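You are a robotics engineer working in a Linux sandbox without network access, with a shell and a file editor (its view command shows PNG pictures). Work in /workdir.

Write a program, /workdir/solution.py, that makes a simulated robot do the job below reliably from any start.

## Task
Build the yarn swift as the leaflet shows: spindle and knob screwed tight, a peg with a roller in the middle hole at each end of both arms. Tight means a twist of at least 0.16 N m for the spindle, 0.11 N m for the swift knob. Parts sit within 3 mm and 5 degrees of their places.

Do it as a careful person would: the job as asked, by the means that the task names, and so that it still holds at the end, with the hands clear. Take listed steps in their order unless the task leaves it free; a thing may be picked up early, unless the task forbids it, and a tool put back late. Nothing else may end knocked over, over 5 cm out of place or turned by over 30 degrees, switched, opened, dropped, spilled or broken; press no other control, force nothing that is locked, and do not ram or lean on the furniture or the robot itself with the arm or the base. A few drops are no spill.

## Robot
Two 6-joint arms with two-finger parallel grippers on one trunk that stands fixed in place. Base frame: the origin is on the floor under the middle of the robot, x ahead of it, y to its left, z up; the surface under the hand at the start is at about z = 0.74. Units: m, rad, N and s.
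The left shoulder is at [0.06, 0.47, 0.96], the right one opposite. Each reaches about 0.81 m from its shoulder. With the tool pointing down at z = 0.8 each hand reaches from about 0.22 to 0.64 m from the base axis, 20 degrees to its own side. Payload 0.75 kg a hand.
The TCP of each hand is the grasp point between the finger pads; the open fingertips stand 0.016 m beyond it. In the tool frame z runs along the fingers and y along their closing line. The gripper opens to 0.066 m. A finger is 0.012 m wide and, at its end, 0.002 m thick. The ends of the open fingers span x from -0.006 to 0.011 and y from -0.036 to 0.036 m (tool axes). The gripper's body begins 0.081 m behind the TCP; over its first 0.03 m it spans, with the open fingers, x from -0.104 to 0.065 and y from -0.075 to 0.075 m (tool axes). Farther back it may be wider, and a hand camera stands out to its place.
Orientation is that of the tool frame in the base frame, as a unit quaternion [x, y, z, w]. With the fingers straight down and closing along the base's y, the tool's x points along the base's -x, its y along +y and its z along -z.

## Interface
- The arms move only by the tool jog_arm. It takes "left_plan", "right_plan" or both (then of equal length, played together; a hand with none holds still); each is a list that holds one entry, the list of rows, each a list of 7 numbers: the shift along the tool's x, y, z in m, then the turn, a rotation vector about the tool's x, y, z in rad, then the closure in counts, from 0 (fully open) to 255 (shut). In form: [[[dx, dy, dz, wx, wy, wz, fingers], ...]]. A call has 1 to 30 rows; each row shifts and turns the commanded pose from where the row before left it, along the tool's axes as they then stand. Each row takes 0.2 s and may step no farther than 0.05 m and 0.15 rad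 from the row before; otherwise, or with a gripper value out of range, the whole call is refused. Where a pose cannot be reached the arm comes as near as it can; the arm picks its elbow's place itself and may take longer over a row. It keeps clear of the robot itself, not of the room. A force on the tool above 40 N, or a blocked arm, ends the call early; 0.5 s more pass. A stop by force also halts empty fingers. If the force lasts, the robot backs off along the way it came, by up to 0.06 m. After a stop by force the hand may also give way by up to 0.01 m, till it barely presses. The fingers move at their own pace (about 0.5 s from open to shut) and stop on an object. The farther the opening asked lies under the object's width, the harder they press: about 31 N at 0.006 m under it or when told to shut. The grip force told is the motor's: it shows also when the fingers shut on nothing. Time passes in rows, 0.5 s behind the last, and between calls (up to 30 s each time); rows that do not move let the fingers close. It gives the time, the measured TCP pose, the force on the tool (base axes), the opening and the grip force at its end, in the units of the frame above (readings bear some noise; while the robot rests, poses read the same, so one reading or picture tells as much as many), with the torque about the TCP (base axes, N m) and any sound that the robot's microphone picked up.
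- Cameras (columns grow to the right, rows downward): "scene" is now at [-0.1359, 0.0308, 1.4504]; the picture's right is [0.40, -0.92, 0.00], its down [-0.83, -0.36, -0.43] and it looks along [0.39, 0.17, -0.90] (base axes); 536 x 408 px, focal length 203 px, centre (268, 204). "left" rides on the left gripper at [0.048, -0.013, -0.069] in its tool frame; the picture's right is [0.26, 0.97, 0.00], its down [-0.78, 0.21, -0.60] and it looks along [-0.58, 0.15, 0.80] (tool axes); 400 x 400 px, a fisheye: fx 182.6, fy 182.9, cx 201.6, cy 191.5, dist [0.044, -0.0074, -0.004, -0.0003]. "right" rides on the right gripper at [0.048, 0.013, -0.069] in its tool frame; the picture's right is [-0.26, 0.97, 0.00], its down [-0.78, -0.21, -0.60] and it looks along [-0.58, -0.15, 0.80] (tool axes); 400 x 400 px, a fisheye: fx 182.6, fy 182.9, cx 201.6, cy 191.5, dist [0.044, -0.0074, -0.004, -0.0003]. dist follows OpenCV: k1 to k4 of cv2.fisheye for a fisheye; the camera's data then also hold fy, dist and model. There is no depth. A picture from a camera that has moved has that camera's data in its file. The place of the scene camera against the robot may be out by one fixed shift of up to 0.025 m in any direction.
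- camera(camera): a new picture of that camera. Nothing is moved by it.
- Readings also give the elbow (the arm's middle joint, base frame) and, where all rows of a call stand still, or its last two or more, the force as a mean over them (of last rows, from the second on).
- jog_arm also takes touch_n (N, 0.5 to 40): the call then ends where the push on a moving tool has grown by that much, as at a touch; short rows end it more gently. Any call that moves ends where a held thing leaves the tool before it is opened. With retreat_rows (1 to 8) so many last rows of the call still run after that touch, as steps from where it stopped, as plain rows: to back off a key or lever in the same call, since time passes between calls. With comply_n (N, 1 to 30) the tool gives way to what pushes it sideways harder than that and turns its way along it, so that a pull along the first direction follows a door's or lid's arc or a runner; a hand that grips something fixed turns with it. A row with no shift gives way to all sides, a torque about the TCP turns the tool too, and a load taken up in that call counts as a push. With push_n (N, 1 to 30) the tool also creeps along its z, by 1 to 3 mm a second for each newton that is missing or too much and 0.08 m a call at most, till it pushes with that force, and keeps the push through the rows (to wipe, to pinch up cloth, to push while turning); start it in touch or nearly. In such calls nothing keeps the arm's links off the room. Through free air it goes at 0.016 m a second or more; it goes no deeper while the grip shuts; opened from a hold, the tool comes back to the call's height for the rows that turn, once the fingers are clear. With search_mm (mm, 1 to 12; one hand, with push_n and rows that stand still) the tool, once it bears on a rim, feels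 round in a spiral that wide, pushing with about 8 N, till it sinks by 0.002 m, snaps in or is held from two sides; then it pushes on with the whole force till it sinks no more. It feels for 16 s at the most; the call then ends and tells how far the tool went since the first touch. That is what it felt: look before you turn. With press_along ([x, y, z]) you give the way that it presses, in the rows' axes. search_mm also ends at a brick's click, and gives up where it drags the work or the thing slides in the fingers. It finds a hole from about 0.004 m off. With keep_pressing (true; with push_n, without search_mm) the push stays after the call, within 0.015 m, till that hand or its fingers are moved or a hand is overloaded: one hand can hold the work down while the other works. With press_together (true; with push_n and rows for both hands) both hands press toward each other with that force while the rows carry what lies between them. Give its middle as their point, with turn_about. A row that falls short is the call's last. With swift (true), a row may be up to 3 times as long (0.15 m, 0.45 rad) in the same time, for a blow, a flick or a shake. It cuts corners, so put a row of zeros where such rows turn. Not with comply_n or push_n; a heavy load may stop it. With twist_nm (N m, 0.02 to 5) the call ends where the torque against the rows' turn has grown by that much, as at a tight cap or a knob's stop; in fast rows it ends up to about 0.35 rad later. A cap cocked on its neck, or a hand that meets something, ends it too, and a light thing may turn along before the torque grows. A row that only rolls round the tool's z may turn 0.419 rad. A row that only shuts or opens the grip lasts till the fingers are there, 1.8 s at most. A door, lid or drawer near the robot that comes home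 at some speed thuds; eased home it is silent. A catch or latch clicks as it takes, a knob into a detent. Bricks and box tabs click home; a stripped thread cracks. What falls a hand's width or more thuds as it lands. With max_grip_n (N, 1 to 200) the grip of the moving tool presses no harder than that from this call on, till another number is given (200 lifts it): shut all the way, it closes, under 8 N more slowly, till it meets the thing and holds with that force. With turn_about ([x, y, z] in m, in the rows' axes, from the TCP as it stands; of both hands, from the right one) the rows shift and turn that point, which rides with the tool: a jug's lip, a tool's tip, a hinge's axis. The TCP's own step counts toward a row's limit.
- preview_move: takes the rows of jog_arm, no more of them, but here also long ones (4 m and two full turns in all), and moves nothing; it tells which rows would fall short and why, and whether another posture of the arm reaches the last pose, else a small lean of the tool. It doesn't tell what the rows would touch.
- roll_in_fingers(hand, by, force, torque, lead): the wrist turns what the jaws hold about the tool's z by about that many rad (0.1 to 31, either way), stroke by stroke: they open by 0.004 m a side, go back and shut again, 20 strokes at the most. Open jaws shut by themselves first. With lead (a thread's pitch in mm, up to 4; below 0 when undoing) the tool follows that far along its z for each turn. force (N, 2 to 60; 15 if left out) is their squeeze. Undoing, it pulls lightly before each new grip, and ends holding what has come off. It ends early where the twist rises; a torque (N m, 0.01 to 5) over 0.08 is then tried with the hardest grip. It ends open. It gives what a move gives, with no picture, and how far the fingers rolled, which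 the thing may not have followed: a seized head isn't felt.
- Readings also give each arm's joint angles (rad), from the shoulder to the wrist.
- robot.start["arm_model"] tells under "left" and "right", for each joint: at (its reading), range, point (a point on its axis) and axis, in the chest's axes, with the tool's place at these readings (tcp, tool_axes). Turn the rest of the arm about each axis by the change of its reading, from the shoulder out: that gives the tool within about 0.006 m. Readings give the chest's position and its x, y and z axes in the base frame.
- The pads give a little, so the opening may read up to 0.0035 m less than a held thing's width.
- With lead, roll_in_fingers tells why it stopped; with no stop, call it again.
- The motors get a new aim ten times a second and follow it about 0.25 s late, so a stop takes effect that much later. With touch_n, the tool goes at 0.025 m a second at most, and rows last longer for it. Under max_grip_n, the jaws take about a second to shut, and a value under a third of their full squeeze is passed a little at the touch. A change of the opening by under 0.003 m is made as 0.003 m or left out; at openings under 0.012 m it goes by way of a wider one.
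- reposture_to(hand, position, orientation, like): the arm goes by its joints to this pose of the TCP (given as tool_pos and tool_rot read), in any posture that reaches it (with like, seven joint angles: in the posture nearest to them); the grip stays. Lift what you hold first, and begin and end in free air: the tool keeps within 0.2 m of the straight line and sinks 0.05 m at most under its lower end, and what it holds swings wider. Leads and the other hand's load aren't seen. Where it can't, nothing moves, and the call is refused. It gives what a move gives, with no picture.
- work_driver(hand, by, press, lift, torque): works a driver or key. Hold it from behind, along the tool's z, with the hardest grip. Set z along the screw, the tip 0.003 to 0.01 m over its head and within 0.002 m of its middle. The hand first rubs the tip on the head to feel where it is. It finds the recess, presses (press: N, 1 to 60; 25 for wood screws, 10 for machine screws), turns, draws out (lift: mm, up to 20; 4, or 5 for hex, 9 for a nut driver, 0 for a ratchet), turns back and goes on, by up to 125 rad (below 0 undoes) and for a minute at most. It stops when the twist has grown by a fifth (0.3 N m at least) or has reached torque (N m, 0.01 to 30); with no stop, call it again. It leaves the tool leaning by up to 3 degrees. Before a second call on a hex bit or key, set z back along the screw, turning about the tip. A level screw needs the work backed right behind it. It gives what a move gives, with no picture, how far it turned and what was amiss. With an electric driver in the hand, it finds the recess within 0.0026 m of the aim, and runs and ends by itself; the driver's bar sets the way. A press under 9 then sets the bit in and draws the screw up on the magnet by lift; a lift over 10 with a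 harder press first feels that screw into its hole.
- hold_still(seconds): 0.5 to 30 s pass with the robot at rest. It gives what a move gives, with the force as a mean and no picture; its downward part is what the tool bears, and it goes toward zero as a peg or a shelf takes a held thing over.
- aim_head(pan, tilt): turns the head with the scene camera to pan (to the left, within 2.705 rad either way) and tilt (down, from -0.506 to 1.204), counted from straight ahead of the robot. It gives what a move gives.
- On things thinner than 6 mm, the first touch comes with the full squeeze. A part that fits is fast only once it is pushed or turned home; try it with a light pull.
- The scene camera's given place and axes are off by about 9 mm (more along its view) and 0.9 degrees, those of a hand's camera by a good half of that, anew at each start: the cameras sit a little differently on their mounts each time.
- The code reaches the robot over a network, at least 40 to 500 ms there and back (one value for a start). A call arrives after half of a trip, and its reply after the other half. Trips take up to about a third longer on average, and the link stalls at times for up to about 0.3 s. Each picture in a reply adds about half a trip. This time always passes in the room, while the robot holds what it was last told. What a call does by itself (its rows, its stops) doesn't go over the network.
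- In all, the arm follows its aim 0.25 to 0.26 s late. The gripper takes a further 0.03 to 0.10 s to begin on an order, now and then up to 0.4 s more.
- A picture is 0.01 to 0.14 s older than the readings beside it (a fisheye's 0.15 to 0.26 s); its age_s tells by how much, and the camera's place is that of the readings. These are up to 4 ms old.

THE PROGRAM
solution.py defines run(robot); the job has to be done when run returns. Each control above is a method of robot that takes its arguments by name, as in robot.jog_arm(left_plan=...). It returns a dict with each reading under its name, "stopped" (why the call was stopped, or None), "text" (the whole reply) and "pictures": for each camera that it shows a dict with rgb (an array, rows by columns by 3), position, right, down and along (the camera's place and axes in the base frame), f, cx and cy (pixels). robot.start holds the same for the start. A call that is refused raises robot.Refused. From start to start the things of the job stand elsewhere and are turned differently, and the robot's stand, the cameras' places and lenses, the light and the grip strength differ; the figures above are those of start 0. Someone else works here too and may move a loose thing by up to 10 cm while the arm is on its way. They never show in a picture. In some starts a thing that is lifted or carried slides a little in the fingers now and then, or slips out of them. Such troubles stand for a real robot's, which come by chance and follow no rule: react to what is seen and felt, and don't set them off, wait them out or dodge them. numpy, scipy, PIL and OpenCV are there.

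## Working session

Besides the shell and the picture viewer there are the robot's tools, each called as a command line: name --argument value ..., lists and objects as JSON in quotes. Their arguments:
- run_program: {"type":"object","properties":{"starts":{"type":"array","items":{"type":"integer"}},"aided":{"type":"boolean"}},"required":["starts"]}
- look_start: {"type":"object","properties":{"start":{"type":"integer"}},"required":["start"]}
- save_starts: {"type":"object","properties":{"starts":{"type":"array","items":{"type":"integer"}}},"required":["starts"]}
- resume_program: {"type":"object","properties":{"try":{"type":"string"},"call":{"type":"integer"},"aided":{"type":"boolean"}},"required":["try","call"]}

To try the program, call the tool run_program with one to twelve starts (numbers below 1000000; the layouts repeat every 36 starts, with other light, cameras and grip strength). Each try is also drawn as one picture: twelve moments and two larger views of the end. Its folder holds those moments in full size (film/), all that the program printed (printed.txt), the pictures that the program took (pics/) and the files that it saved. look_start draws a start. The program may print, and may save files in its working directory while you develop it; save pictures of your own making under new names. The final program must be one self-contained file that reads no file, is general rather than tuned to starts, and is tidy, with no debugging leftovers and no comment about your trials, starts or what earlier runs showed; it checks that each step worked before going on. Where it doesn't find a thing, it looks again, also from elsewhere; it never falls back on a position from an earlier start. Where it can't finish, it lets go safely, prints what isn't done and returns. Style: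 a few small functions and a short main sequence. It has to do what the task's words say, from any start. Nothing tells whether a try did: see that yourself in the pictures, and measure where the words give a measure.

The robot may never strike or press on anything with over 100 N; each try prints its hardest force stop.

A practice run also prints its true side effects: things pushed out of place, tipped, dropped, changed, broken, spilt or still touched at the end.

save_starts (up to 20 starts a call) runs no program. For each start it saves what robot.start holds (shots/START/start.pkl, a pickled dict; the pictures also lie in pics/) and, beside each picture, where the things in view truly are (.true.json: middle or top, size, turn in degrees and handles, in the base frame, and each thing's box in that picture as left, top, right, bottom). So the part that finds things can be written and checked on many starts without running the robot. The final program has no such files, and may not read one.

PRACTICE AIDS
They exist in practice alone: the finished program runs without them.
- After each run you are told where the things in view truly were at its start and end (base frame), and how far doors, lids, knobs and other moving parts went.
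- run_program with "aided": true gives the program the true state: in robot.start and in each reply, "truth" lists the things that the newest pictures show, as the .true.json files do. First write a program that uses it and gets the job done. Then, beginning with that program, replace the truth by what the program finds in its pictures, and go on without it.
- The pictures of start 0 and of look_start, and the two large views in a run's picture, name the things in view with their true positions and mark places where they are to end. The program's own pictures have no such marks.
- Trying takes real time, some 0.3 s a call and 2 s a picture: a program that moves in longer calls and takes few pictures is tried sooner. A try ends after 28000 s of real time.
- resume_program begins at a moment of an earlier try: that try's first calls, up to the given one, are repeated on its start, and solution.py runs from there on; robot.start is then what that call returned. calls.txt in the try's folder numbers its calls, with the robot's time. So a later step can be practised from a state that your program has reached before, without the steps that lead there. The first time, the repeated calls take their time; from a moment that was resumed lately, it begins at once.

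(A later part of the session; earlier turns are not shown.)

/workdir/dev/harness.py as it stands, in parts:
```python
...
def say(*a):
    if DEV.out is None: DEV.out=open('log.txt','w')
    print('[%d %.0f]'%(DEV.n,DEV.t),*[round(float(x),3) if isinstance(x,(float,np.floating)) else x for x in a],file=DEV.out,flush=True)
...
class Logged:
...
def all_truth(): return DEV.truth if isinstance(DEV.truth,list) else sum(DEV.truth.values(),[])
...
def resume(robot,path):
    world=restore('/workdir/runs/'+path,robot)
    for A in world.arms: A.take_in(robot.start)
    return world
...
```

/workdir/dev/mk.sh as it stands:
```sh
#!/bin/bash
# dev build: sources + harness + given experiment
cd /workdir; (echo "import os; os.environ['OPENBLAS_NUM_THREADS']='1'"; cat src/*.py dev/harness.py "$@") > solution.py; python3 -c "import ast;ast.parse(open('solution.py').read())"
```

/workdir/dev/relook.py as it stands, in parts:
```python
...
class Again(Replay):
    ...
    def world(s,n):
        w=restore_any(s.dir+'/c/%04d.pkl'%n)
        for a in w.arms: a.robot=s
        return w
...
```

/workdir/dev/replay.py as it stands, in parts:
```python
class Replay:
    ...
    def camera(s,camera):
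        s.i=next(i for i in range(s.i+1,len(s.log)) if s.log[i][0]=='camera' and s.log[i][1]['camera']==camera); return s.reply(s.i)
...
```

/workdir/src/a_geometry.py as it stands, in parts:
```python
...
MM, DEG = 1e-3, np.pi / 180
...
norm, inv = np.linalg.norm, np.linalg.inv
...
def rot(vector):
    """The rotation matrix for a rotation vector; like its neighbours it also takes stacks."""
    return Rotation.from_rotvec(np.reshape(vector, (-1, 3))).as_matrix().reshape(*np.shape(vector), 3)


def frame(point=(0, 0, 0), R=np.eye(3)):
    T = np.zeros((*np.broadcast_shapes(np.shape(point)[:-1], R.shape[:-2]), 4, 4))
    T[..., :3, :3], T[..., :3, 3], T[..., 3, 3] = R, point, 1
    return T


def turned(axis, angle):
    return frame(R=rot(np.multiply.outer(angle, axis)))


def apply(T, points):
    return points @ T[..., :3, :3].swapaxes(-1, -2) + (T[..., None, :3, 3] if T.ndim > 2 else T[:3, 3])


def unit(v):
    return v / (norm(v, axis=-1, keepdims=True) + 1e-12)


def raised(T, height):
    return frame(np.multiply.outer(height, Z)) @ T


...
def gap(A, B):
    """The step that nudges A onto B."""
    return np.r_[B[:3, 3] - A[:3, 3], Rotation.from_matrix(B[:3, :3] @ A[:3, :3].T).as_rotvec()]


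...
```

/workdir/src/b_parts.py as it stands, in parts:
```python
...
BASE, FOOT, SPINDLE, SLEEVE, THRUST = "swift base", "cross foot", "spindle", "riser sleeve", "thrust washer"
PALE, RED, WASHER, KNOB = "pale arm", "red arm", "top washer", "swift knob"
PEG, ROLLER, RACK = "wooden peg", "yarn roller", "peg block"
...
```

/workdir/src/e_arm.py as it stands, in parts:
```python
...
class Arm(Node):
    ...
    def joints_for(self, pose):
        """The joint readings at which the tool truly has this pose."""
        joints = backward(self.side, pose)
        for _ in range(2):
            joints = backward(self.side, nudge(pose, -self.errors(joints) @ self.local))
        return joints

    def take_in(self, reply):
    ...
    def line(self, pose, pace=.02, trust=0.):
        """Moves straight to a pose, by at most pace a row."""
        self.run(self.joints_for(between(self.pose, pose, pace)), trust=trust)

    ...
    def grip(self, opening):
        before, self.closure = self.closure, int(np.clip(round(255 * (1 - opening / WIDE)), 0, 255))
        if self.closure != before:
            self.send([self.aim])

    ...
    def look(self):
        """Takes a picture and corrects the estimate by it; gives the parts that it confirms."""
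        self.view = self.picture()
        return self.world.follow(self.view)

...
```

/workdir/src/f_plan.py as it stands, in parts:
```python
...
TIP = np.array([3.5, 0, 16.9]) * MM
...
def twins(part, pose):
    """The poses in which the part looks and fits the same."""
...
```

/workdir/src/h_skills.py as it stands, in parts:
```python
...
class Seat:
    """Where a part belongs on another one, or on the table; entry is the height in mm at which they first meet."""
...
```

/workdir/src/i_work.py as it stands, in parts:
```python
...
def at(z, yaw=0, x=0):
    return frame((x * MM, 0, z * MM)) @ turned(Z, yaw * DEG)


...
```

```bash
cd /workdir && ls -d runs/02[3-9]*; for d in runs/02[6-9]*; do echo == $d; grep -v "wobble\|reposture_to\|SEEN\|approach\|LINE\|CHECK\|route\|at grasp" $d/log.txt | sed 's/  */ /g' | cut -c1-150 | tail -n 16; done
```

```text
runs/023_start7
runs/024_start7
runs/025_start7
runs/026_start7
runs/027_start7
runs/028_start7
runs/029_start7
== runs/026_start7
[673 1363] TRUTH [('swift base', [0.38, 0.241, 0.75], 151.0, 0), ('wooden peg', [0.301, 0.119, 0.86], -109.0, 6), ('wooden peg', [0.531, -0.116, 0.786
[674 1363] TRUTH [('pale arm', [0.38, 0.241, 0.814], 147.0, 0), ('wooden peg', [0.301, 0.119, 0.86], -109.0, 6)]
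[674 1363] [2000. 0.4 1. 1001. 0.4 2000. 1001. 1.1]
[685 1391] TRUTH [('swift base', [0.38, 0.241, 0.75], 151.0, 0), ('pale arm', [0.38, 0.241, 0.814], -122.0, 0), ('red arm', [0.38, 0.241, 0.814], 147.
[685 1391] TURNED 87.55
[694 1412] GRIP wooden peg 8.7
[696 1414] TRUTH [('wooden peg', [0.502, 0.161, 0.86], -19.0, 6), ('wooden peg', [0.529, -0.118, 0.82], -106.0, 1), ('wooden peg', [0.515, -0.16, 0.78
[706 1432] TRUTH [('swift base', [0.38, 0.241, 0.75], 151.0, 0), ('wooden peg', [0.502, 0.161, 0.86], -19.0, 6), ('wooden peg', [0.299, 0.113, 0.871],
[707 1435] sink 0 9.633 [ 0.3 -0.3 9.6 -0.1 0.3 0. ] [-0.1 2.3 2.8]
[708 1436] sink 0 2.611 [ 0.3 -0.3 2.6 -0.2 0.3 0.1] [0.1 0.7 3.3]
[709 1438] sink 0 0.006 [ 0.5 -0.2 0. -0.2 0.2 0.1] [0.2 3.4 5.3]
[710 1439] pushed -4.517 [ 0.5 -0.9 -4.5 -0.4 0.2 0.1] [ 0.1 -0.9 7.6]
[710 1439] SUNK True
[714 1444] PLACED wooden peg [-0. 0. -3.2 -1.3 1.6 45.1]
[714 1444] TRUTH [('swift base', [0.38, 0.241, 0.75], 151.0, 0), ('wooden peg', [0.505, 0.165, 0.86], -17.0, 6), ('wooden peg', [0.303, 0.118, 0.862],
[715 1444] TRUTH [('pale arm', [0.38, 0.241, 0.814], -122.0, 0), ('wooden peg', [0.505, 0.165, 0.86], -17.0, 6), ('wooden peg', [0.303, 0.118, 0.862],
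== runs/027_start7
[711 1439] dz -8.89 [1.8 4.8 1.4] [('swi', [0.38, 0.241, 0.75], 0), ('pal', [0.38, 0.241, 0.815], 3), ('red', [0.38, 0.241, 0.815], 2), ('woo', [0.299
[712 1441] dz -10.458 [0.1 0. 2.2] [('swi', [0.38, 0.241, 0.75], 0), ('pal', [0.38, 0.241, 0.815], 3), ('red', [0.38, 0.241, 0.815], 3), ('woo', [0.3,
[713 1443] dz -15.005 [-1.1 -2.7 3.7] [('swi', [0.38, 0.241, 0.75], 1), ('pal', [0.379, 0.239, 0.815], 5), ('red', [0.379, 0.24, 0.815], 5), ('woo', [
[714 1444] dz -17.07 [-2.6 -4.9 4.7] [('swi', [0.38, 0.241, 0.75], 1), ('pal', [0.379, 0.239, 0.815], 6), ('red', [0.379, 0.239, 0.815], 5), ('woo', [
[715 1446] dz -17.624 [-0.5 -1.8 4.1] [('swi', [0.38, 0.241, 0.75], 2), ('pal', [0.379, 0.239, 0.815], 6), ('red', [0.379, 0.239, 0.815], 6), ('woo', 
[716 1448] dz -21.453 [ 0.1 -0.2 7.7] [('swi', [0.38, 0.241, 0.75], 2), ('pal', [0.379, 0.239, 0.815], 7), ('red', [0.379, 0.239, 0.816], 6), ('woo', 
[717 1449] dz -26.784 [ 0. -2. 9.7] [('swi', [0.38, 0.241, 0.751], 2), ('pal', [0.378, 0.238, 0.816], 8), ('red', [0.379, 0.238, 0.816], 8), ('woo', [
[718 1450] dz -28.993 [ 0.5 1.1 15.8] [('swi', [0.38, 0.241, 0.751], 3), ('pal', [0.378, 0.238, 0.816], 9), ('red', [0.379, 0.238, 0.816], 8), ('woo',
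[719 1451] dz -45.673 [-1. 0.1 11.2] [('swi', [0.38, 0.241, 0.751], 2), ('pal', [0.378, 0.238, 0.816], 9), ('red', [0.379, 0.238, 0.816], 8), ('woo', 
[720 1453] dz -48.347 [-0.2 2. 14.1] [('swi', [0.38, 0.241, 0.751], 3), ('pal', [0.378, 0.238, 0.816], 9), ('red', [0.379, 0.238, 0.816], 9), ('woo', 
[721 1454] dz -57.257 [ 1.8 3.3 15.2] [('swi', [0.38, 0.241, 0.751], 3), ('pal', [0.378, 0.238, 0.816], 9), ('red', [0.378, 0.238, 0.816], 9), ('woo',
[722 1455] dz -69.135 [ 0.2 2.1 13.5] [('swi', [0.38, 0.24, 0.751], 3), ('pal', [0.378, 0.237, 0.816], 9), ('red', [0.378, 0.238, 0.816], 9), ('woo', 
[723 1456] dz -78.682 [-0.8 -1.9 16.3] [('swi', [0.38, 0.241, 0.751], 3), ('pal', [0.379, 0.238, 0.816], 9), ('red', [0.379, 0.238, 0.816], 9), ('woo'
[724 1458] dz -80.425 [-1.9 -2.4 20.1] [('swi', [0.38, 0.241, 0.751], 3), ('pal', [0.379, 0.238, 0.816], 10), ('red', [0.379, 0.238, 0.816], 9), ('woo
[725 1459] dz -81.726 [-2.9 -3.2 22.8] [('swi', [0.38, 0.241, 0.751], 3), ('pal', [0.379, 0.238, 0.816], 10), ('red', [0.379, 0.238, 0.816], 9), ('woo
[726 1462] CALL jog_arm {} stopped in row 7 (right hand): the held thing left the tool; the commanded pose is now the measured one 
== runs/028_start7
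[723 1466] palm [ 10.3 1.6 -16.3] [-2.7 -5.8 0.9] [('swi', [0.38, 0.241, 0.75], 0), ('pal', [0.38, 0.241, 0.815], 3), ('woo', [0.301, 0.128, 0.853], 1
[724 1468] palm [ 8.5 -0.9 -11.3] [ 3.4 9.9 -1.1] [('swi', [0.38, 0.241, 0.75], 0), ('pal', [0.38, 0.241, 0.814], 0), ('woo', [0.304, 0.132, 0.859], 2
[727 1470] palm [ 12.6 -2.3 -16.4] [ 3.7 10. -1.6] [('swi', [0.38, 0.241, 0.75], 0), ('pal', [0.38, 0.241, 0.814], 0), ('woo', [0.304, 0.132, 0.859], 
[728 1472] palm [ 15.8 0.5 -21.7] [ 4.2 10. -2.6] [('swi', [0.38, 0.241, 0.75], 0), ('pal', [0.38, 0.241, 0.814], 0), ('woo', [0.304, 0.132, 0.859], 2
[729 1473] palm [ 15.6 0.5 -22.3] [ 1.7 4. -0.6] [('swi', [0.38, 0.241, 0.75], 0), ('pal', [0.38, 0.241, 0.814], 0), ('woo', [0.304, 0.132, 0.859], 24
[730 1474] palm [ 16.2 0.5 -27.8] [ 1.1 2.9 -0.1] [('swi', [0.38, 0.241, 0.75], 0), ('pal', [0.38, 0.241, 0.814], 0), ('woo', [0.304, 0.132, 0.859], 2
[731 1475] palm [ 18.9 1.2 -36.6] [-2.5 -6.3 0.2] [('swi', [0.38, 0.241, 0.75], 0), ('pal', [0.38, 0.241, 0.814], 0), ('woo', [0.304, 0.132, 0.859], 2
[732 1476] palm [ 20.7 0.6 -44.5] [-1.9 -4.3 1.3] [('swi', [0.38, 0.241, 0.75], 0), ('pal', [0.38, 0.241, 0.814], 0), ('woo', [0.304, 0.132, 0.859], 2
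[733 1478] palm [ 23.2 1.2 -54. ] [-2.7 -7.7 1.3] [('swi', [0.38, 0.241, 0.75], 1), ('pal', [0.38, 0.24, 0.815], 4), ('woo', [0.303, 0.13, 0.85], 25)]
[734 1479] palm [ 23.3 0.8 -57. ] [-0.3 0.6 3.1] [('swi', [0.38, 0.241, 0.75], 1), ('pal', [0.379, 0.239, 0.815], 5), ('woo', [0.303, 0.13, 0.847], 26
[735 1480] palm [ 24. 0.9 -60.8] [2.2 3. 5.3] [('swi', [0.38, 0.241, 0.75], 2), ('pal', [0.379, 0.239, 0.815], 6), ('woo', [0.302, 0.13, 0.843], 26)]
[736 1482] palm [ 24.6 1.6 -63. ] [-1.9 -2.5 12.2] [('swi', [0.38, 0.241, 0.751], 2), ('pal', [0.379, 0.238, 0.816], 7), ('woo', [0.302, 0.129, 0.841]
[737 1483] palm [ 24.6 1.6 -62.9] [ 0.3 -0.1 16.8] [('swi', [0.38, 0.241, 0.751], 2), ('pal', [0.379, 0.238, 0.816], 7), ('woo', [0.302, 0.129, 0.841]
[740 1489] palm [ 11.5 1.8 -14.8] [-0.1 -0.8 -2.4] [('swi', [0.38, 0.241, 0.75], 0), ('pal', [0.38, 0.241, 0.814], 0), ('woo', [0.307, 0.135, 0.856], 
[741 1492] palm [ 24.5 5.2 -26.6] [ 2.5 6. -1.6] [('swi', [0.38, 0.241, 0.75], 0), ('pal', [0.38, 0.241, 0.814], 0), ('woo', [0.308, 0.133, 0.856], 32
[745 1495] palm [33.3 5.8 1.5] [ 0.8 3. -2.8] [('swi', [0.38, 0.241, 0.75], 1), ('pal', [0.381, 0.242, 0.815], 4), ('woo', [0.313, 0.136, 0.866], 36)]
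== runs/029_start7
[749 1511] palm [ 1.1 0.8 24. ] [ 0.8 -1.1 1.6] [('swi', [0.38, 0.241, 0.75], 0), ('pal', [0.38, 0.242, 0.814], 1), ('woo', [0.506, 0.166, 0.86], 6)]
[750 1512] palm [ 1.1 0.7 12.3] [0.7 0.5 2. ] [('swi', [0.38, 0.241, 0.75], 0), ('pal', [0.38, 0.242, 0.814], 1), ('woo', [0.506, 0.166, 0.86], 6)]
[751 1514] palm [0.6 0.3 8.2] [ 1.5 -0.9 1. ] [('swi', [0.38, 0.241, 0.75], 0), ('pal', [0.38, 0.242, 0.814], 1), ('woo', [0.506, 0.166, 0.86], 6)]
[752 1515] palm [0.3 0.7 1.9] [-1.9 2.2 0.7] [('swi', [0.38, 0.241, 0.75], 0), ('pal', [0.38, 0.242, 0.814], 1), ('woo', [0.507, 0.166, 0.855], 4)]
[753 1516] palm [ 3.5 0.9 -0.3] [-6.2 3.4 1.2] [('swi', [0.38, 0.241, 0.75], 0), ('pal', [0.38, 0.242, 0.814], 1), ('woo', [0.508, 0.166, 0.853], 3)]
[754 1517] palm [ 9.6 0.3 -2.2] [-5.7 3.9 4.6] [('swi', [0.38, 0.241, 0.75], 0), ('pal', [0.38, 0.242, 0.814], 2), ('woo', [0.51, 0.164, 0.851], 2)]
[755 1519] palm [14.5 0.2 -3.4] [-4.2 3. 7.1] [('swi', [0.38, 0.241, 0.75], 0), ('pal', [0.38, 0.242, 0.815], 3), ('woo', [0.512, 0.163, 0.849], 5)]
[756 1520] palm [19.3 -0.5 -4.2] [-3.3 1.8 9.8] [('swi', [0.38, 0.241, 0.75], 0), ('pal', [0.38, 0.241, 0.815], 3), ('woo', [0.514, 0.161, 0.849], 9)]
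[757 1522] palm [19.9 -0.2 -7.3] [ 0.8 -0.4 12.7] [('swi', [0.38, 0.241, 0.75], 0), ('pal', [0.38, 0.241, 0.815], 3), ('woo', [0.514, 0.161, 0.846], 9
[758 1524] palm [20.8 -0.4 -8. ] [-1. 0.6 15.8] [('swi', [0.38, 0.241, 0.75], 0), ('pal', [0.38, 0.241, 0.815], 3), ('woo', [0.514, 0.161, 0.845], 10)
[759 1525] palm [21.1 -0.6 -8.3] [ 2.4 -2.3 22. ] [('swi', [0.38, 0.241, 0.75], 0), ('pal', [0.381, 0.241, 0.815], 4), ('woo', [0.514, 0.161, 0.845], 
[760 1526] palm [20.8 -0.4 -8.4] [-2.2 1.3 23.4] [('swi', [0.38, 0.241, 0.75], 0), ('pal', [0.381, 0.241, 0.815], 4), ('woo', [0.514, 0.161, 0.845], 1
[761 1528] palm [20.3 -0.5 -9.1] [ 0.6 -0.3 28.2] [('swi', [0.38, 0.241, 0.75], 0), ('pal', [0.381, 0.241, 0.815], 4), ('woo', [0.514, 0.162, 0.844], 
[763 1530] palm [12.5 -0.3 -8.6] [ 3.4 -2.4 3.1] [('swi', [0.38, 0.241, 0.75], 0), ('pal', [0.38, 0.241, 0.815], 3), ('woo', [0.511, 0.163, 0.844], 4)
[764 1534] palm [-1. 1.7 39.3] [ 3.3 -1.9 -1.9] [('swi', [0.38, 0.241, 0.75], 0), ('pal', [0.38, 0.242, 0.814], 0), ('woo', [0.508, 0.164, 0.855], 2)]
[766 1537] palm [ -0.2 0.4 128.7] [-0.7 0.8 -1.7] [('swi', [0.38, 0.241, 0.75], 0), ('pal', [0.38, 0.242, 0.814], 0), ('woo', [0.508, 0.164, 0.855], 2
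```

```bash
cd /workdir && cat > /tmp/x.py <<'EOF'
def peg_truth(arm,label,seat):
    T=all_truth(); b=[t for t in T if t['name']==BASE][0]; pale=[t for t in T if t['name']==PALE][0]; red=[t for t in T if t['name']==RED][0]
    ds=[rot(Z*(pale['yaw']+90*i)*DEG)[:,0] for i in range(4)]; d=min(ds,key=lambda d:norm(b['centre']+.15*d-seat.pose[:3,3]))
    p=min([t for t in T if t['name']==PEG],key=lambda t:norm(t['centre']-(b['centre']+.15*d+.1*Z)))
    v=np.subtract(p['centre'],b['centre'])/MM; M=np.c_[d,np.cross(Z,d),Z]
    say(label,'peg %3.0f %2.0f %3.0f t%d/%d/%d'%(v@d-150,v@np.cross(Z,d),v[2]-100.5,p['tilt'],pale['tilt'],red['tilt']),'tip',(apply(arm.pose,TIP)-apply(seat.pose,.085*Z))@M/MM,'f',arm.force@M)
def run(robot):
    robot=Logged(robot); world=resume(robot,'032_start7/c/0694.pkl'); arm=world.arms[1]; peg=arm.load; seat=Seat(peg.seat.parent,at(4,0,peg.seat.local[0,3]/MM))
    robot.camera(camera='scene'); arm.look()
    twin=min(twins(peg,seat.pose),key=lambda t:norm(gap(t,peg.pose)[3:])); tool=twin@inv(peg.local)
    hub=apply(seat.parent.pose,.01*Z); out=unit((seat.pose[:3,3]-hub)*(1,1,0))
    def dipped(a): return frame(hub)@turned(np.cross(Z,out),a*DEG)@frame(-hub)
    arm.line(raised(tool,.011),.003); peg_truth(arm,'in',seat)
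    proud=.013
    for top in (5,8,11):
        arm.run(arm.joints_for(dipped(np.linspace(1.5,5,6))@raised(tool,proud))); peg_truth(arm,'dip',seat)
        for push in np.arange(2,top+1,1.5):
            pose=dipped(5+.15*push)@tool
            arm.run(arm.joints_for(raised(pose,[arm.pose[2,3]-pose[2,3]]*3)),push); peg_truth(arm,'push %.1f'%push,seat)
        proud=arm.pose[2,3]-pose[2,3]
        arm.run(arm.joints_for(dipped(np.linspace(6,0.5,6))@raised(tool,proud))); peg_truth(arm,'back %.1f'%(proud/MM),seat)
        arm.grip(.022); arm.take_in(robot.hold_still(seconds=1)); peg_truth(arm,'OPEN',seat)
        arm.grip(0)
EOF
dev/mk.sh /tmp/x.py
```

```text
(no output)
```

resume_program --try "032_start7" --call 694 --aided true

```text
start 7: the program ran to its end; ended at 1345 s after 33 calls; force stops 0; side effects: swift peg0 is still touched; picture: runs/033_start7/film.png
truly, at the start (base frame, m): swift base middle [0.579, 0.231, 0.75], turned -177.0 degrees; cross foot middle [0.561, 0.431, 0.75], turned -166.0 degrees; riser sleeve middle [0.294, -0.087, 0.75], turned 81.0 degrees; thrust washer middle [0.396, -0.009, 0.744], turned 87.0 degrees; pale arm middle [0.601, 0.584, 0.75], turned -5.0 degrees; red arm middle [0.543, 0.684, 0.75], turned -5.0 degrees; top washer middle [0.462, 0.03, 0.744], turned -128.0 degrees; wooden peg middle [0.549, -0.075, 0.786], turned -109.0 degrees; yarn roller middle [0.536, 0.133, 0.765], turned -127.0 degrees; wooden peg middle [0.533, -0.117, 0.786], turned -109.0 degrees; yarn roller middle [0.571, 0.05, 0.765], turned -63.0 degrees; wooden peg middle [0.518, -0.16, 0.786], turned -109.0 degrees; yarn roller middle [0.433, -0.096, 0.765], turned -88.0 degrees; wooden peg middle [0.503, -0.202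, 0.786], turned -109.0 degrees; yarn roller middle [0.355, -0.106, 0.765], turned -64.0 degrees; spindle middle [0.564, -0.033, 0.796], turned -109.0 degrees
truly, at the end (base frame, m): swift base middle [0.4, 0.142, 0.75], turned -121.0 degrees; cross foot middle [0.4, 0.142, 0.75], turned 150.0 degrees; riser sleeve middle [0.4, 0.142, 0.786], turned 128.0 degrees; thrust washer middle [0.4, 0.143, 0.8], turned 112.0 degrees; pale arm middle [0.4, 0.142, 0.814], turned -122.0 degrees; red arm middle [0.4, 0.143, 0.814], turned 148.0 degrees; top washer middle [0.4, 0.143, 0.828], turned 104.0 degrees; wooden peg middle [0.321, 0.014, 0.851], turned -75.0 degrees; yarn roller middle [0.536, 0.133, 0.765], turned -127.0 degrees; wooden peg middle [0.534, -0.118, 0.786], turned -109.0 degrees; yarn roller middle [0.425, 0.461, 0.765], turned 23.0 degrees; wooden peg middle [0.519, -0.161, 0.786], turned -109.0 degrees; yarn roller middle [0.433, -0.096, 0.765], turned -88.0 degrees; wooden peg middle [0.504, -0.203, 0.786], turned -109.0 degrees; yarn roller middle [0.355, -0.106, 0.765], turned -64.0 degrees; swift knob middle [0.4, 0.142, 0.844], turned 123.0 degrees
```

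```bash
cd /workdir; ls -d runs/033*; dev/l 33 7 0 9999
```

```text
runs/033_start7
[697 1296] in peg 1 -1 13 t1/0/0 tip [-0.7 -0. -21.3] f [-0.9 -0.8 2.1]
[698 1298] dip peg 5 -3 4 t5/4/3 tip [3.3 0.8 -29.2] f [-3.9 0.1 0.3]
[699 1300] push 2.0 peg 5 -3 3 t5/4/4 tip [3.3 0.8 -30.1] f [-0.7 0.6 3.4]
[700 1301] push 3.5 peg 5 -0 2 t6/5/4 tip [3.3 0.3 -31.7] f [-0.6 0.4 5.1]
[701 1303] push 5.0 peg 5 -1 -1 t6/5/5 tip [4.1 -0.2 -34.4] f [0.4 -0.7 6.6]
[702 1305] back 13.3 peg 1 -1 13 t2/1/1 tip [0.2 0.2 -20.5] f [3.6 0.8 -0.9]
[704 1308] OPEN peg 2 -0 11 t3/0/0 tip [0.7 0.6 -21.6] f [3.2 0.5 0.1]
[706 1312] dip peg 5 -0 2 t7/4/3 tip [4.3 0.4 -30.5] f [-4.4 -1.9 0.2]
[707 1313] push 2.0 peg 5 -1 0 t7/4/4 tip [4.4 0. -31.9] f [-0.1 -0.4 3.8]
[708 1315] push 3.5 peg 5 -0 -2 t7/5/5 tip [4.3 0.7 -33.7] f [1.2 -0.9 6.3]
[709 1316] push 5.0 peg 5 -1 -3 t7/6/5 tip [4.4 -0.5 -35.3] f [1.2 0.9 8.1]
[710 1318] push 6.5 peg 5 -1 -6 t7/6/6 tip [3.9 -0.6 -37.8] f [1.4 -0.4 9.4]
[711 1319] push 8.0 peg 5 -1 -8 t7/6/6 tip [4. -0.6 -40.5] f [-0. -0.7 12.5]
[712 1321] back 8.4 peg 2 -0 6 t3/0/0 tip [0.6 0.7 -26. ] f [4.2 0.1 -0.4]
[714 1324] OPEN peg 1 -0 7 t2/0/0 tip [1.2 0.4 -27. ] f [5. 1. 0.3]
[716 1328] dip peg 4 -1 -2 t6/4/4 tip [3.9 0.9 -36.2] f [-3.5 -1.1 -0.4]
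[717 1329] push 2.0 peg 4 -1 -3 t6/4/4 tip [3.8 0.6 -37.7] f [1.2 -0.3 4.5]
[718 1331] push 3.5 peg 4 -1 -4 t6/5/4 tip [3.9 -0.1 -38.5] f [0.8 -0.2 5.7]
[719 1332] push 5.0 peg 4 -1 -6 t6/6/5 tip [4.1 0. -40.5] f [1.2 -0.6 8.4]
[720 1334] push 6.5 peg 4 -1 -8 t6/6/6 tip [3.9 -0.1 -42.2] f [1. 0.1 11.1]
[721 1336] push 8.0 peg 4 -1 -10 t6/6/6 tip [3.6 -0.5 -43.8] f [0.8 1. 10.9]
[722 1337] push 9.5 peg 4 -1 -13 t6/7/6 tip [3.5 -0.7 -47.2] f [-1.3 -1.4 12.5]
[723 1338] push 11.0 peg 4 -1 -17 t8/7/6 tip [4.4 -0.9 -51.7] f [0.2 0. 13.2]
[724 1341] back -1.6 peg 1 -0 -1 t1/0/0 tip [0.1 1. -36.4] f [4.5 -0. 0.1]
[726 1344] OPEN peg 1 -0 -1 t1/0/0 tip [0.8 1.2 -36.3] f [4.7 0.1 0.2]
```

```bash
cd /workdir && wc -l src/*.py dev/harness.py && cat src/a_geometry.py src/b_parts.py
```

```text
   97 src/a_geometry.py
  124 src/b_parts.py
  189 src/c_vision.py
  171 src/d_filter.py
  203 src/e_arm.py
  180 src/f_plan.py
  144 src/g_find.py
  278 src/h_skills.py
  201 src/i_work.py
   89 src/j_main.py
   93 dev/harness.py
 1769 total
"""Builds the yarn swift of the leaflet.

The hand cameras find the parts by colour and then follow them by their outlines.
One Kalman filter holds the places of all parts together with the errors of the
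arms and of the camera mounts, so every move is aimed by what was last seen.
"""
import itertools

import cv2
import numpy as np
from scipy.spatial import ConvexHull
from scipy.spatial.transform import Rotation

MM, DEG = 1e-3, np.pi / 180
TABLE = 0.74
X, Y, Z = np.eye(3)
norm, inv = np.linalg.norm, np.linalg.inv


class Trouble(Exception):
    """A step did not work as planned."""


# ---------------------------------------------------------------- geometry

def rot(vector):
    """The rotation matrix for a rotation vector; like its neighbours it also takes stacks."""
    return Rotation.from_rotvec(np.reshape(vector, (-1, 3))).as_matrix().reshape(*np.shape(vector), 3)


def frame(point=(0, 0, 0), R=np.eye(3)):
    T = np.zeros((*np.broadcast_shapes(np.shape(point)[:-1], R.shape[:-2]), 4, 4))
    T[..., :3, :3], T[..., :3, 3], T[..., 3, 3] = R, point, 1
    return T


def turned(axis, angle):
    return frame(R=rot(np.multiply.outer(angle, axis)))


def apply(T, points):
    return points @ T[..., :3, :3].swapaxes(-1, -2) + (T[..., None, :3, 3] if T.ndim > 2 else T[:3, 3])


def unit(v):
    return v / (norm(v, axis=-1, keepdims=True) + 1e-12)


def raised(T, height):
    return frame(np.multiply.outer(height, Z)) @ T


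def nudge(T, step):
    """Shifts T by step[:3] and turns it about its own origin by step[3:]."""
    return frame(T[..., :3, 3] + step[..., :3], rot(step[..., 3:]) @ T[..., :3, :3])


def gap(A, B):
    """The step that nudges A onto B."""
    return np.r_[B[:3, 3] - A[:3, 3], Rotation.from_matrix(B[:3, :3] @ A[:3, :3].T).as_rotvec()]


def between(A, B, pace):
    """Poses from just after A to B, at most pace (and three times as many rad) apart."""
    step = gap(A, B)
    count = int(max(norm(step[:3]), norm(step[3:]) / 3) / pace) + 1
    return nudge(A, np.outer(np.arange(1, count + 1) / count, step))


def about(point, R=np.eye(3)):
    """Turns a step about this point, in the axes R, into a step about the origin."""
    x, y, z = point
    M = np.zeros((6, 6))
    M[:3, :3] = M[3:, 3:] = R
    M[:3, 3:] = np.array([[0, -z, y], [z, 0, -x], [-y, x, 0]]) @ R
    return M


def spread(x, y, z, rx, ry, rz):
    """Standard deviations of a pose, given in mm and degrees."""
    return np.array([x * MM, y * MM, z * MM, rx * DEG, ry * DEG, rz * DEG])


def heading(v):
    return np.arctan2(v[1], v[0])


def wrap(angle, period=2 * np.pi):
    return (angle + period / 2) % period - period / 2


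def turn_onto(a, b):
    """The shortest rotation that takes the direction a to b."""
    axis = np.cross(a, b)
    return rot(unit(axis) * np.arctan2(norm(axis), a @ b))


# ---------------------------------------------------------------- shapes, in mm

# Red, green and blue of a top face over those of the table; then the shade of a side face.
COLOURS = dict(
    walnut=(.80, .57, .44, .45), pale=(1.53, 1.14, .76, .53), red=(1.3, .66, .47, .48),
    black=(.55, .48, .44, .42), white=(1.72, 1.5, 1.35, .48), green=(.65, .97, .55, .46),
    yellow=(1.72, 1.37, .44, .57), brass=(1.3, .95, .4, .55), steel=(1.15, 1., .92, .7),
    peg=(1.5, 1.1, .72, .72), rack=(1.19, .79, .48, .55), finger=(.3, .27, .25, .9))


class Solid:
    """A convex body with its faces and with sample points along its edges."""

    def __init__(self, corners, colour, shade=1.0, step=1.5):
        self.corners = corners = np.array(corners, float) * MM
        self.colour = np.array(COLOURS[colour]) * [shade, shade, shade, 1]
        self.shiny = colour == "steel"
        hull = ConvexHull(corners)
        self.planes = np.unique(hull.equations.round(7), axis=0)
        normals, edges, long = hull.equations[:, :3], [], []
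        for i, k in np.ndindex(hull.neighbors.shape):
            j = hull.neighbors[i, k]
            a, b = corners[np.delete(hull.simplices[i], k)]
            length = norm(b - a)
            if j > i and normals[i] @ normals[j] < .9995 and length > .3 * MM:
                n = int(np.ceil(length / (step * MM)))
                edges += [(a + (b - a) * (m + .5) / n, (b - a) / n, normals[i], normals[j]) for m in range(n)]
                long += [length > 70 * MM] * n
        self.edges, self.long = np.array(edges), np.array(long)


def box(xs, ys, zs, colour, **more):
    return Solid(list(itertools.product(xs, ys, zs)), colour, **more)


def circles(profile, x=0):
    angles = np.arange(32) * np.pi / 16
    return [(x + d / 2 * np.cos(a), d / 2 * np.sin(a), z) for d, z in profile for a in angles]


def lathe(profile, colour, **more):
    """A round body from (diameter, height) pairs."""
    return Solid(circles(profile), colour, **more)


def rod(diameter, low, high, colour, **more):
    return lathe([(diameter, low), (diameter, high)], colour, **more)


class Bore(Solid):
    """A dark upright hole, from the inner rim of its chamfer down."""

    def __init__(self, diameter, low, high, colour, x=0):
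        super().__init__(circles([(diameter, low), (diameter, high)], x), colour, shade=.33)
        self.radius, self.ends = diameter / 2 * MM, np.array([(x, 0, low), (x, 0, high)]) * MM
        rim = self.edges[:, 0, 2] / MM > high - .01
        self.edges, self.long = self.edges[rim], self.long[rim]
        self.edges[:, 2], self.edges[:, 3] = Z, -Z


def bar(length, colour, notch_up, bore, peg_holes=()):
    def level(z):
        return z if notch_up else 20 - z

    end = length / 2
    cheek = [(14.3, 10), (14.3, 18.5), (15.8, 20), (end, 20), (end, 10)]
    return [box((-end, end), (-14, 14), (level(0), 10), colour),
            *[Solid([(side * x, y, level(z)) for x, z in cheek for y in (-14, 14)], colour) for side in (-1, 1)],
            Bore(bore, *sorted((level(1), level(9))), colour),
            *[Bore(10.4, 5, 19, colour, side * x) for x in peg_holes for side in (-1, 1)]]


def fingers(opening):
    """The two fingers in the tool frame."""
    shape = [(-1.4, 0, 16.9), (8.5, 0, 16.9), (-1.4, 1.6, 16.9), (8.5, 1.6, 16.9),
             (-29.4, 7.8, -60), (23.5, 7.8, -60), (-29.4, 20, -60), (23.5, 36, -60)]
    return [Solid([(x, side * (opening / MM / 2 + y), z) for x, y, z in shape], "finger") for side in (-1, 1)]


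def knuckles(opening):
    """The bulges at the fingers' roots, which also hide part of the picture."""
    shape = [(x, y, z) for x, z in ((13, -16), (33, -45), (33, -75), (0, -75)) for y in (5, 45)]
    return [Solid([(x, side * (opening / MM / 2 + y), z) for x, y, z in shape], "finger", step=99) for side in (-1, 1)]


BASE, FOOT, SPINDLE, SLEEVE, THRUST = "swift base", "cross foot", "spindle", "riser sleeve", "thrust washer"
PALE, RED, WASHER, KNOB = "pale arm", "red arm", "top washer", "swift knob"
PEG, ROLLER, RACK = "wooden peg", "yarn roller", "peg block"
BARS = (BASE, FOOT, PALE, RED)
RACK_HOLES = (-45, 0, 45, 90, -90)  # the last one is the spindle's
SHAPES = {
    BASE: bar(260, "walnut", True, 10.6),
    FOOT: bar(260, "walnut", False, 10.6),
    PALE: bar(390, "pale", True, 10.8, (120, 150, 180)),
    RED: bar(390, "red", False, 10.8, (120, 150, 180)),
    SPINDLE: [rod(28, 18, 34, "brass"), lathe([(6, 3), (7.6, 4), (7.6, 18)], "steel"), rod(10, 34, 89.3, "steel"),
              lathe([(7.6, 89.3), (7.6, 103), (5.6, 104)], "steel")],
    SLEEVE: [rod(26, 0, 20, "black"), Bore(11, 1, 19, "black")],
    THRUST: [rod(44, 0, 8, "white"), Bore(11, 1, 7, "white")],
    WASHER: [rod(26, 0, 8, "green"), Bore(11, 1, 7, "green")],
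    KNOB: [lathe([(34, 0), (34, 15), (24, 20)], "walnut", shade=1.1)],
    PEG: [rod(10, 0, 85, "peg")],
    ROLLER: [lathe([(21, 45), (32, 48), (32, 50)], "yellow"), rod(21, 5, 45, "yellow"),
             lathe([(32, 0), (32, 2), (21, 5)], "yellow"), Bore(11, 1, 49, "yellow")],
    RACK: [box((-110, 110), (-30, 30), (0, 22), "rack")],
}


class Body:
    """Solids that move as one."""

    def __init__(self, solids, pose=None):
        self.solids = solids
        corners = np.vstack([solid.corners for solid in solids])
        self.low, self.high = corners.min(0), corners.max(0)
        self.bounds = np.c_[np.vstack([np.eye(3), -np.eye(3)]), np.r_[-self.high, self.low]]
        if pose is not None:
            self.pose = pose


PLATE = Body([box((-240, 183), (-600, 600), (770, 832), "black", step=999)], np.eye(4))
MOUNTS = Body([box((-100, 170), (y - 110, y + 110), (832, 1050), "black", step=999) for y in (-470, 470)], np.eye(4))
```

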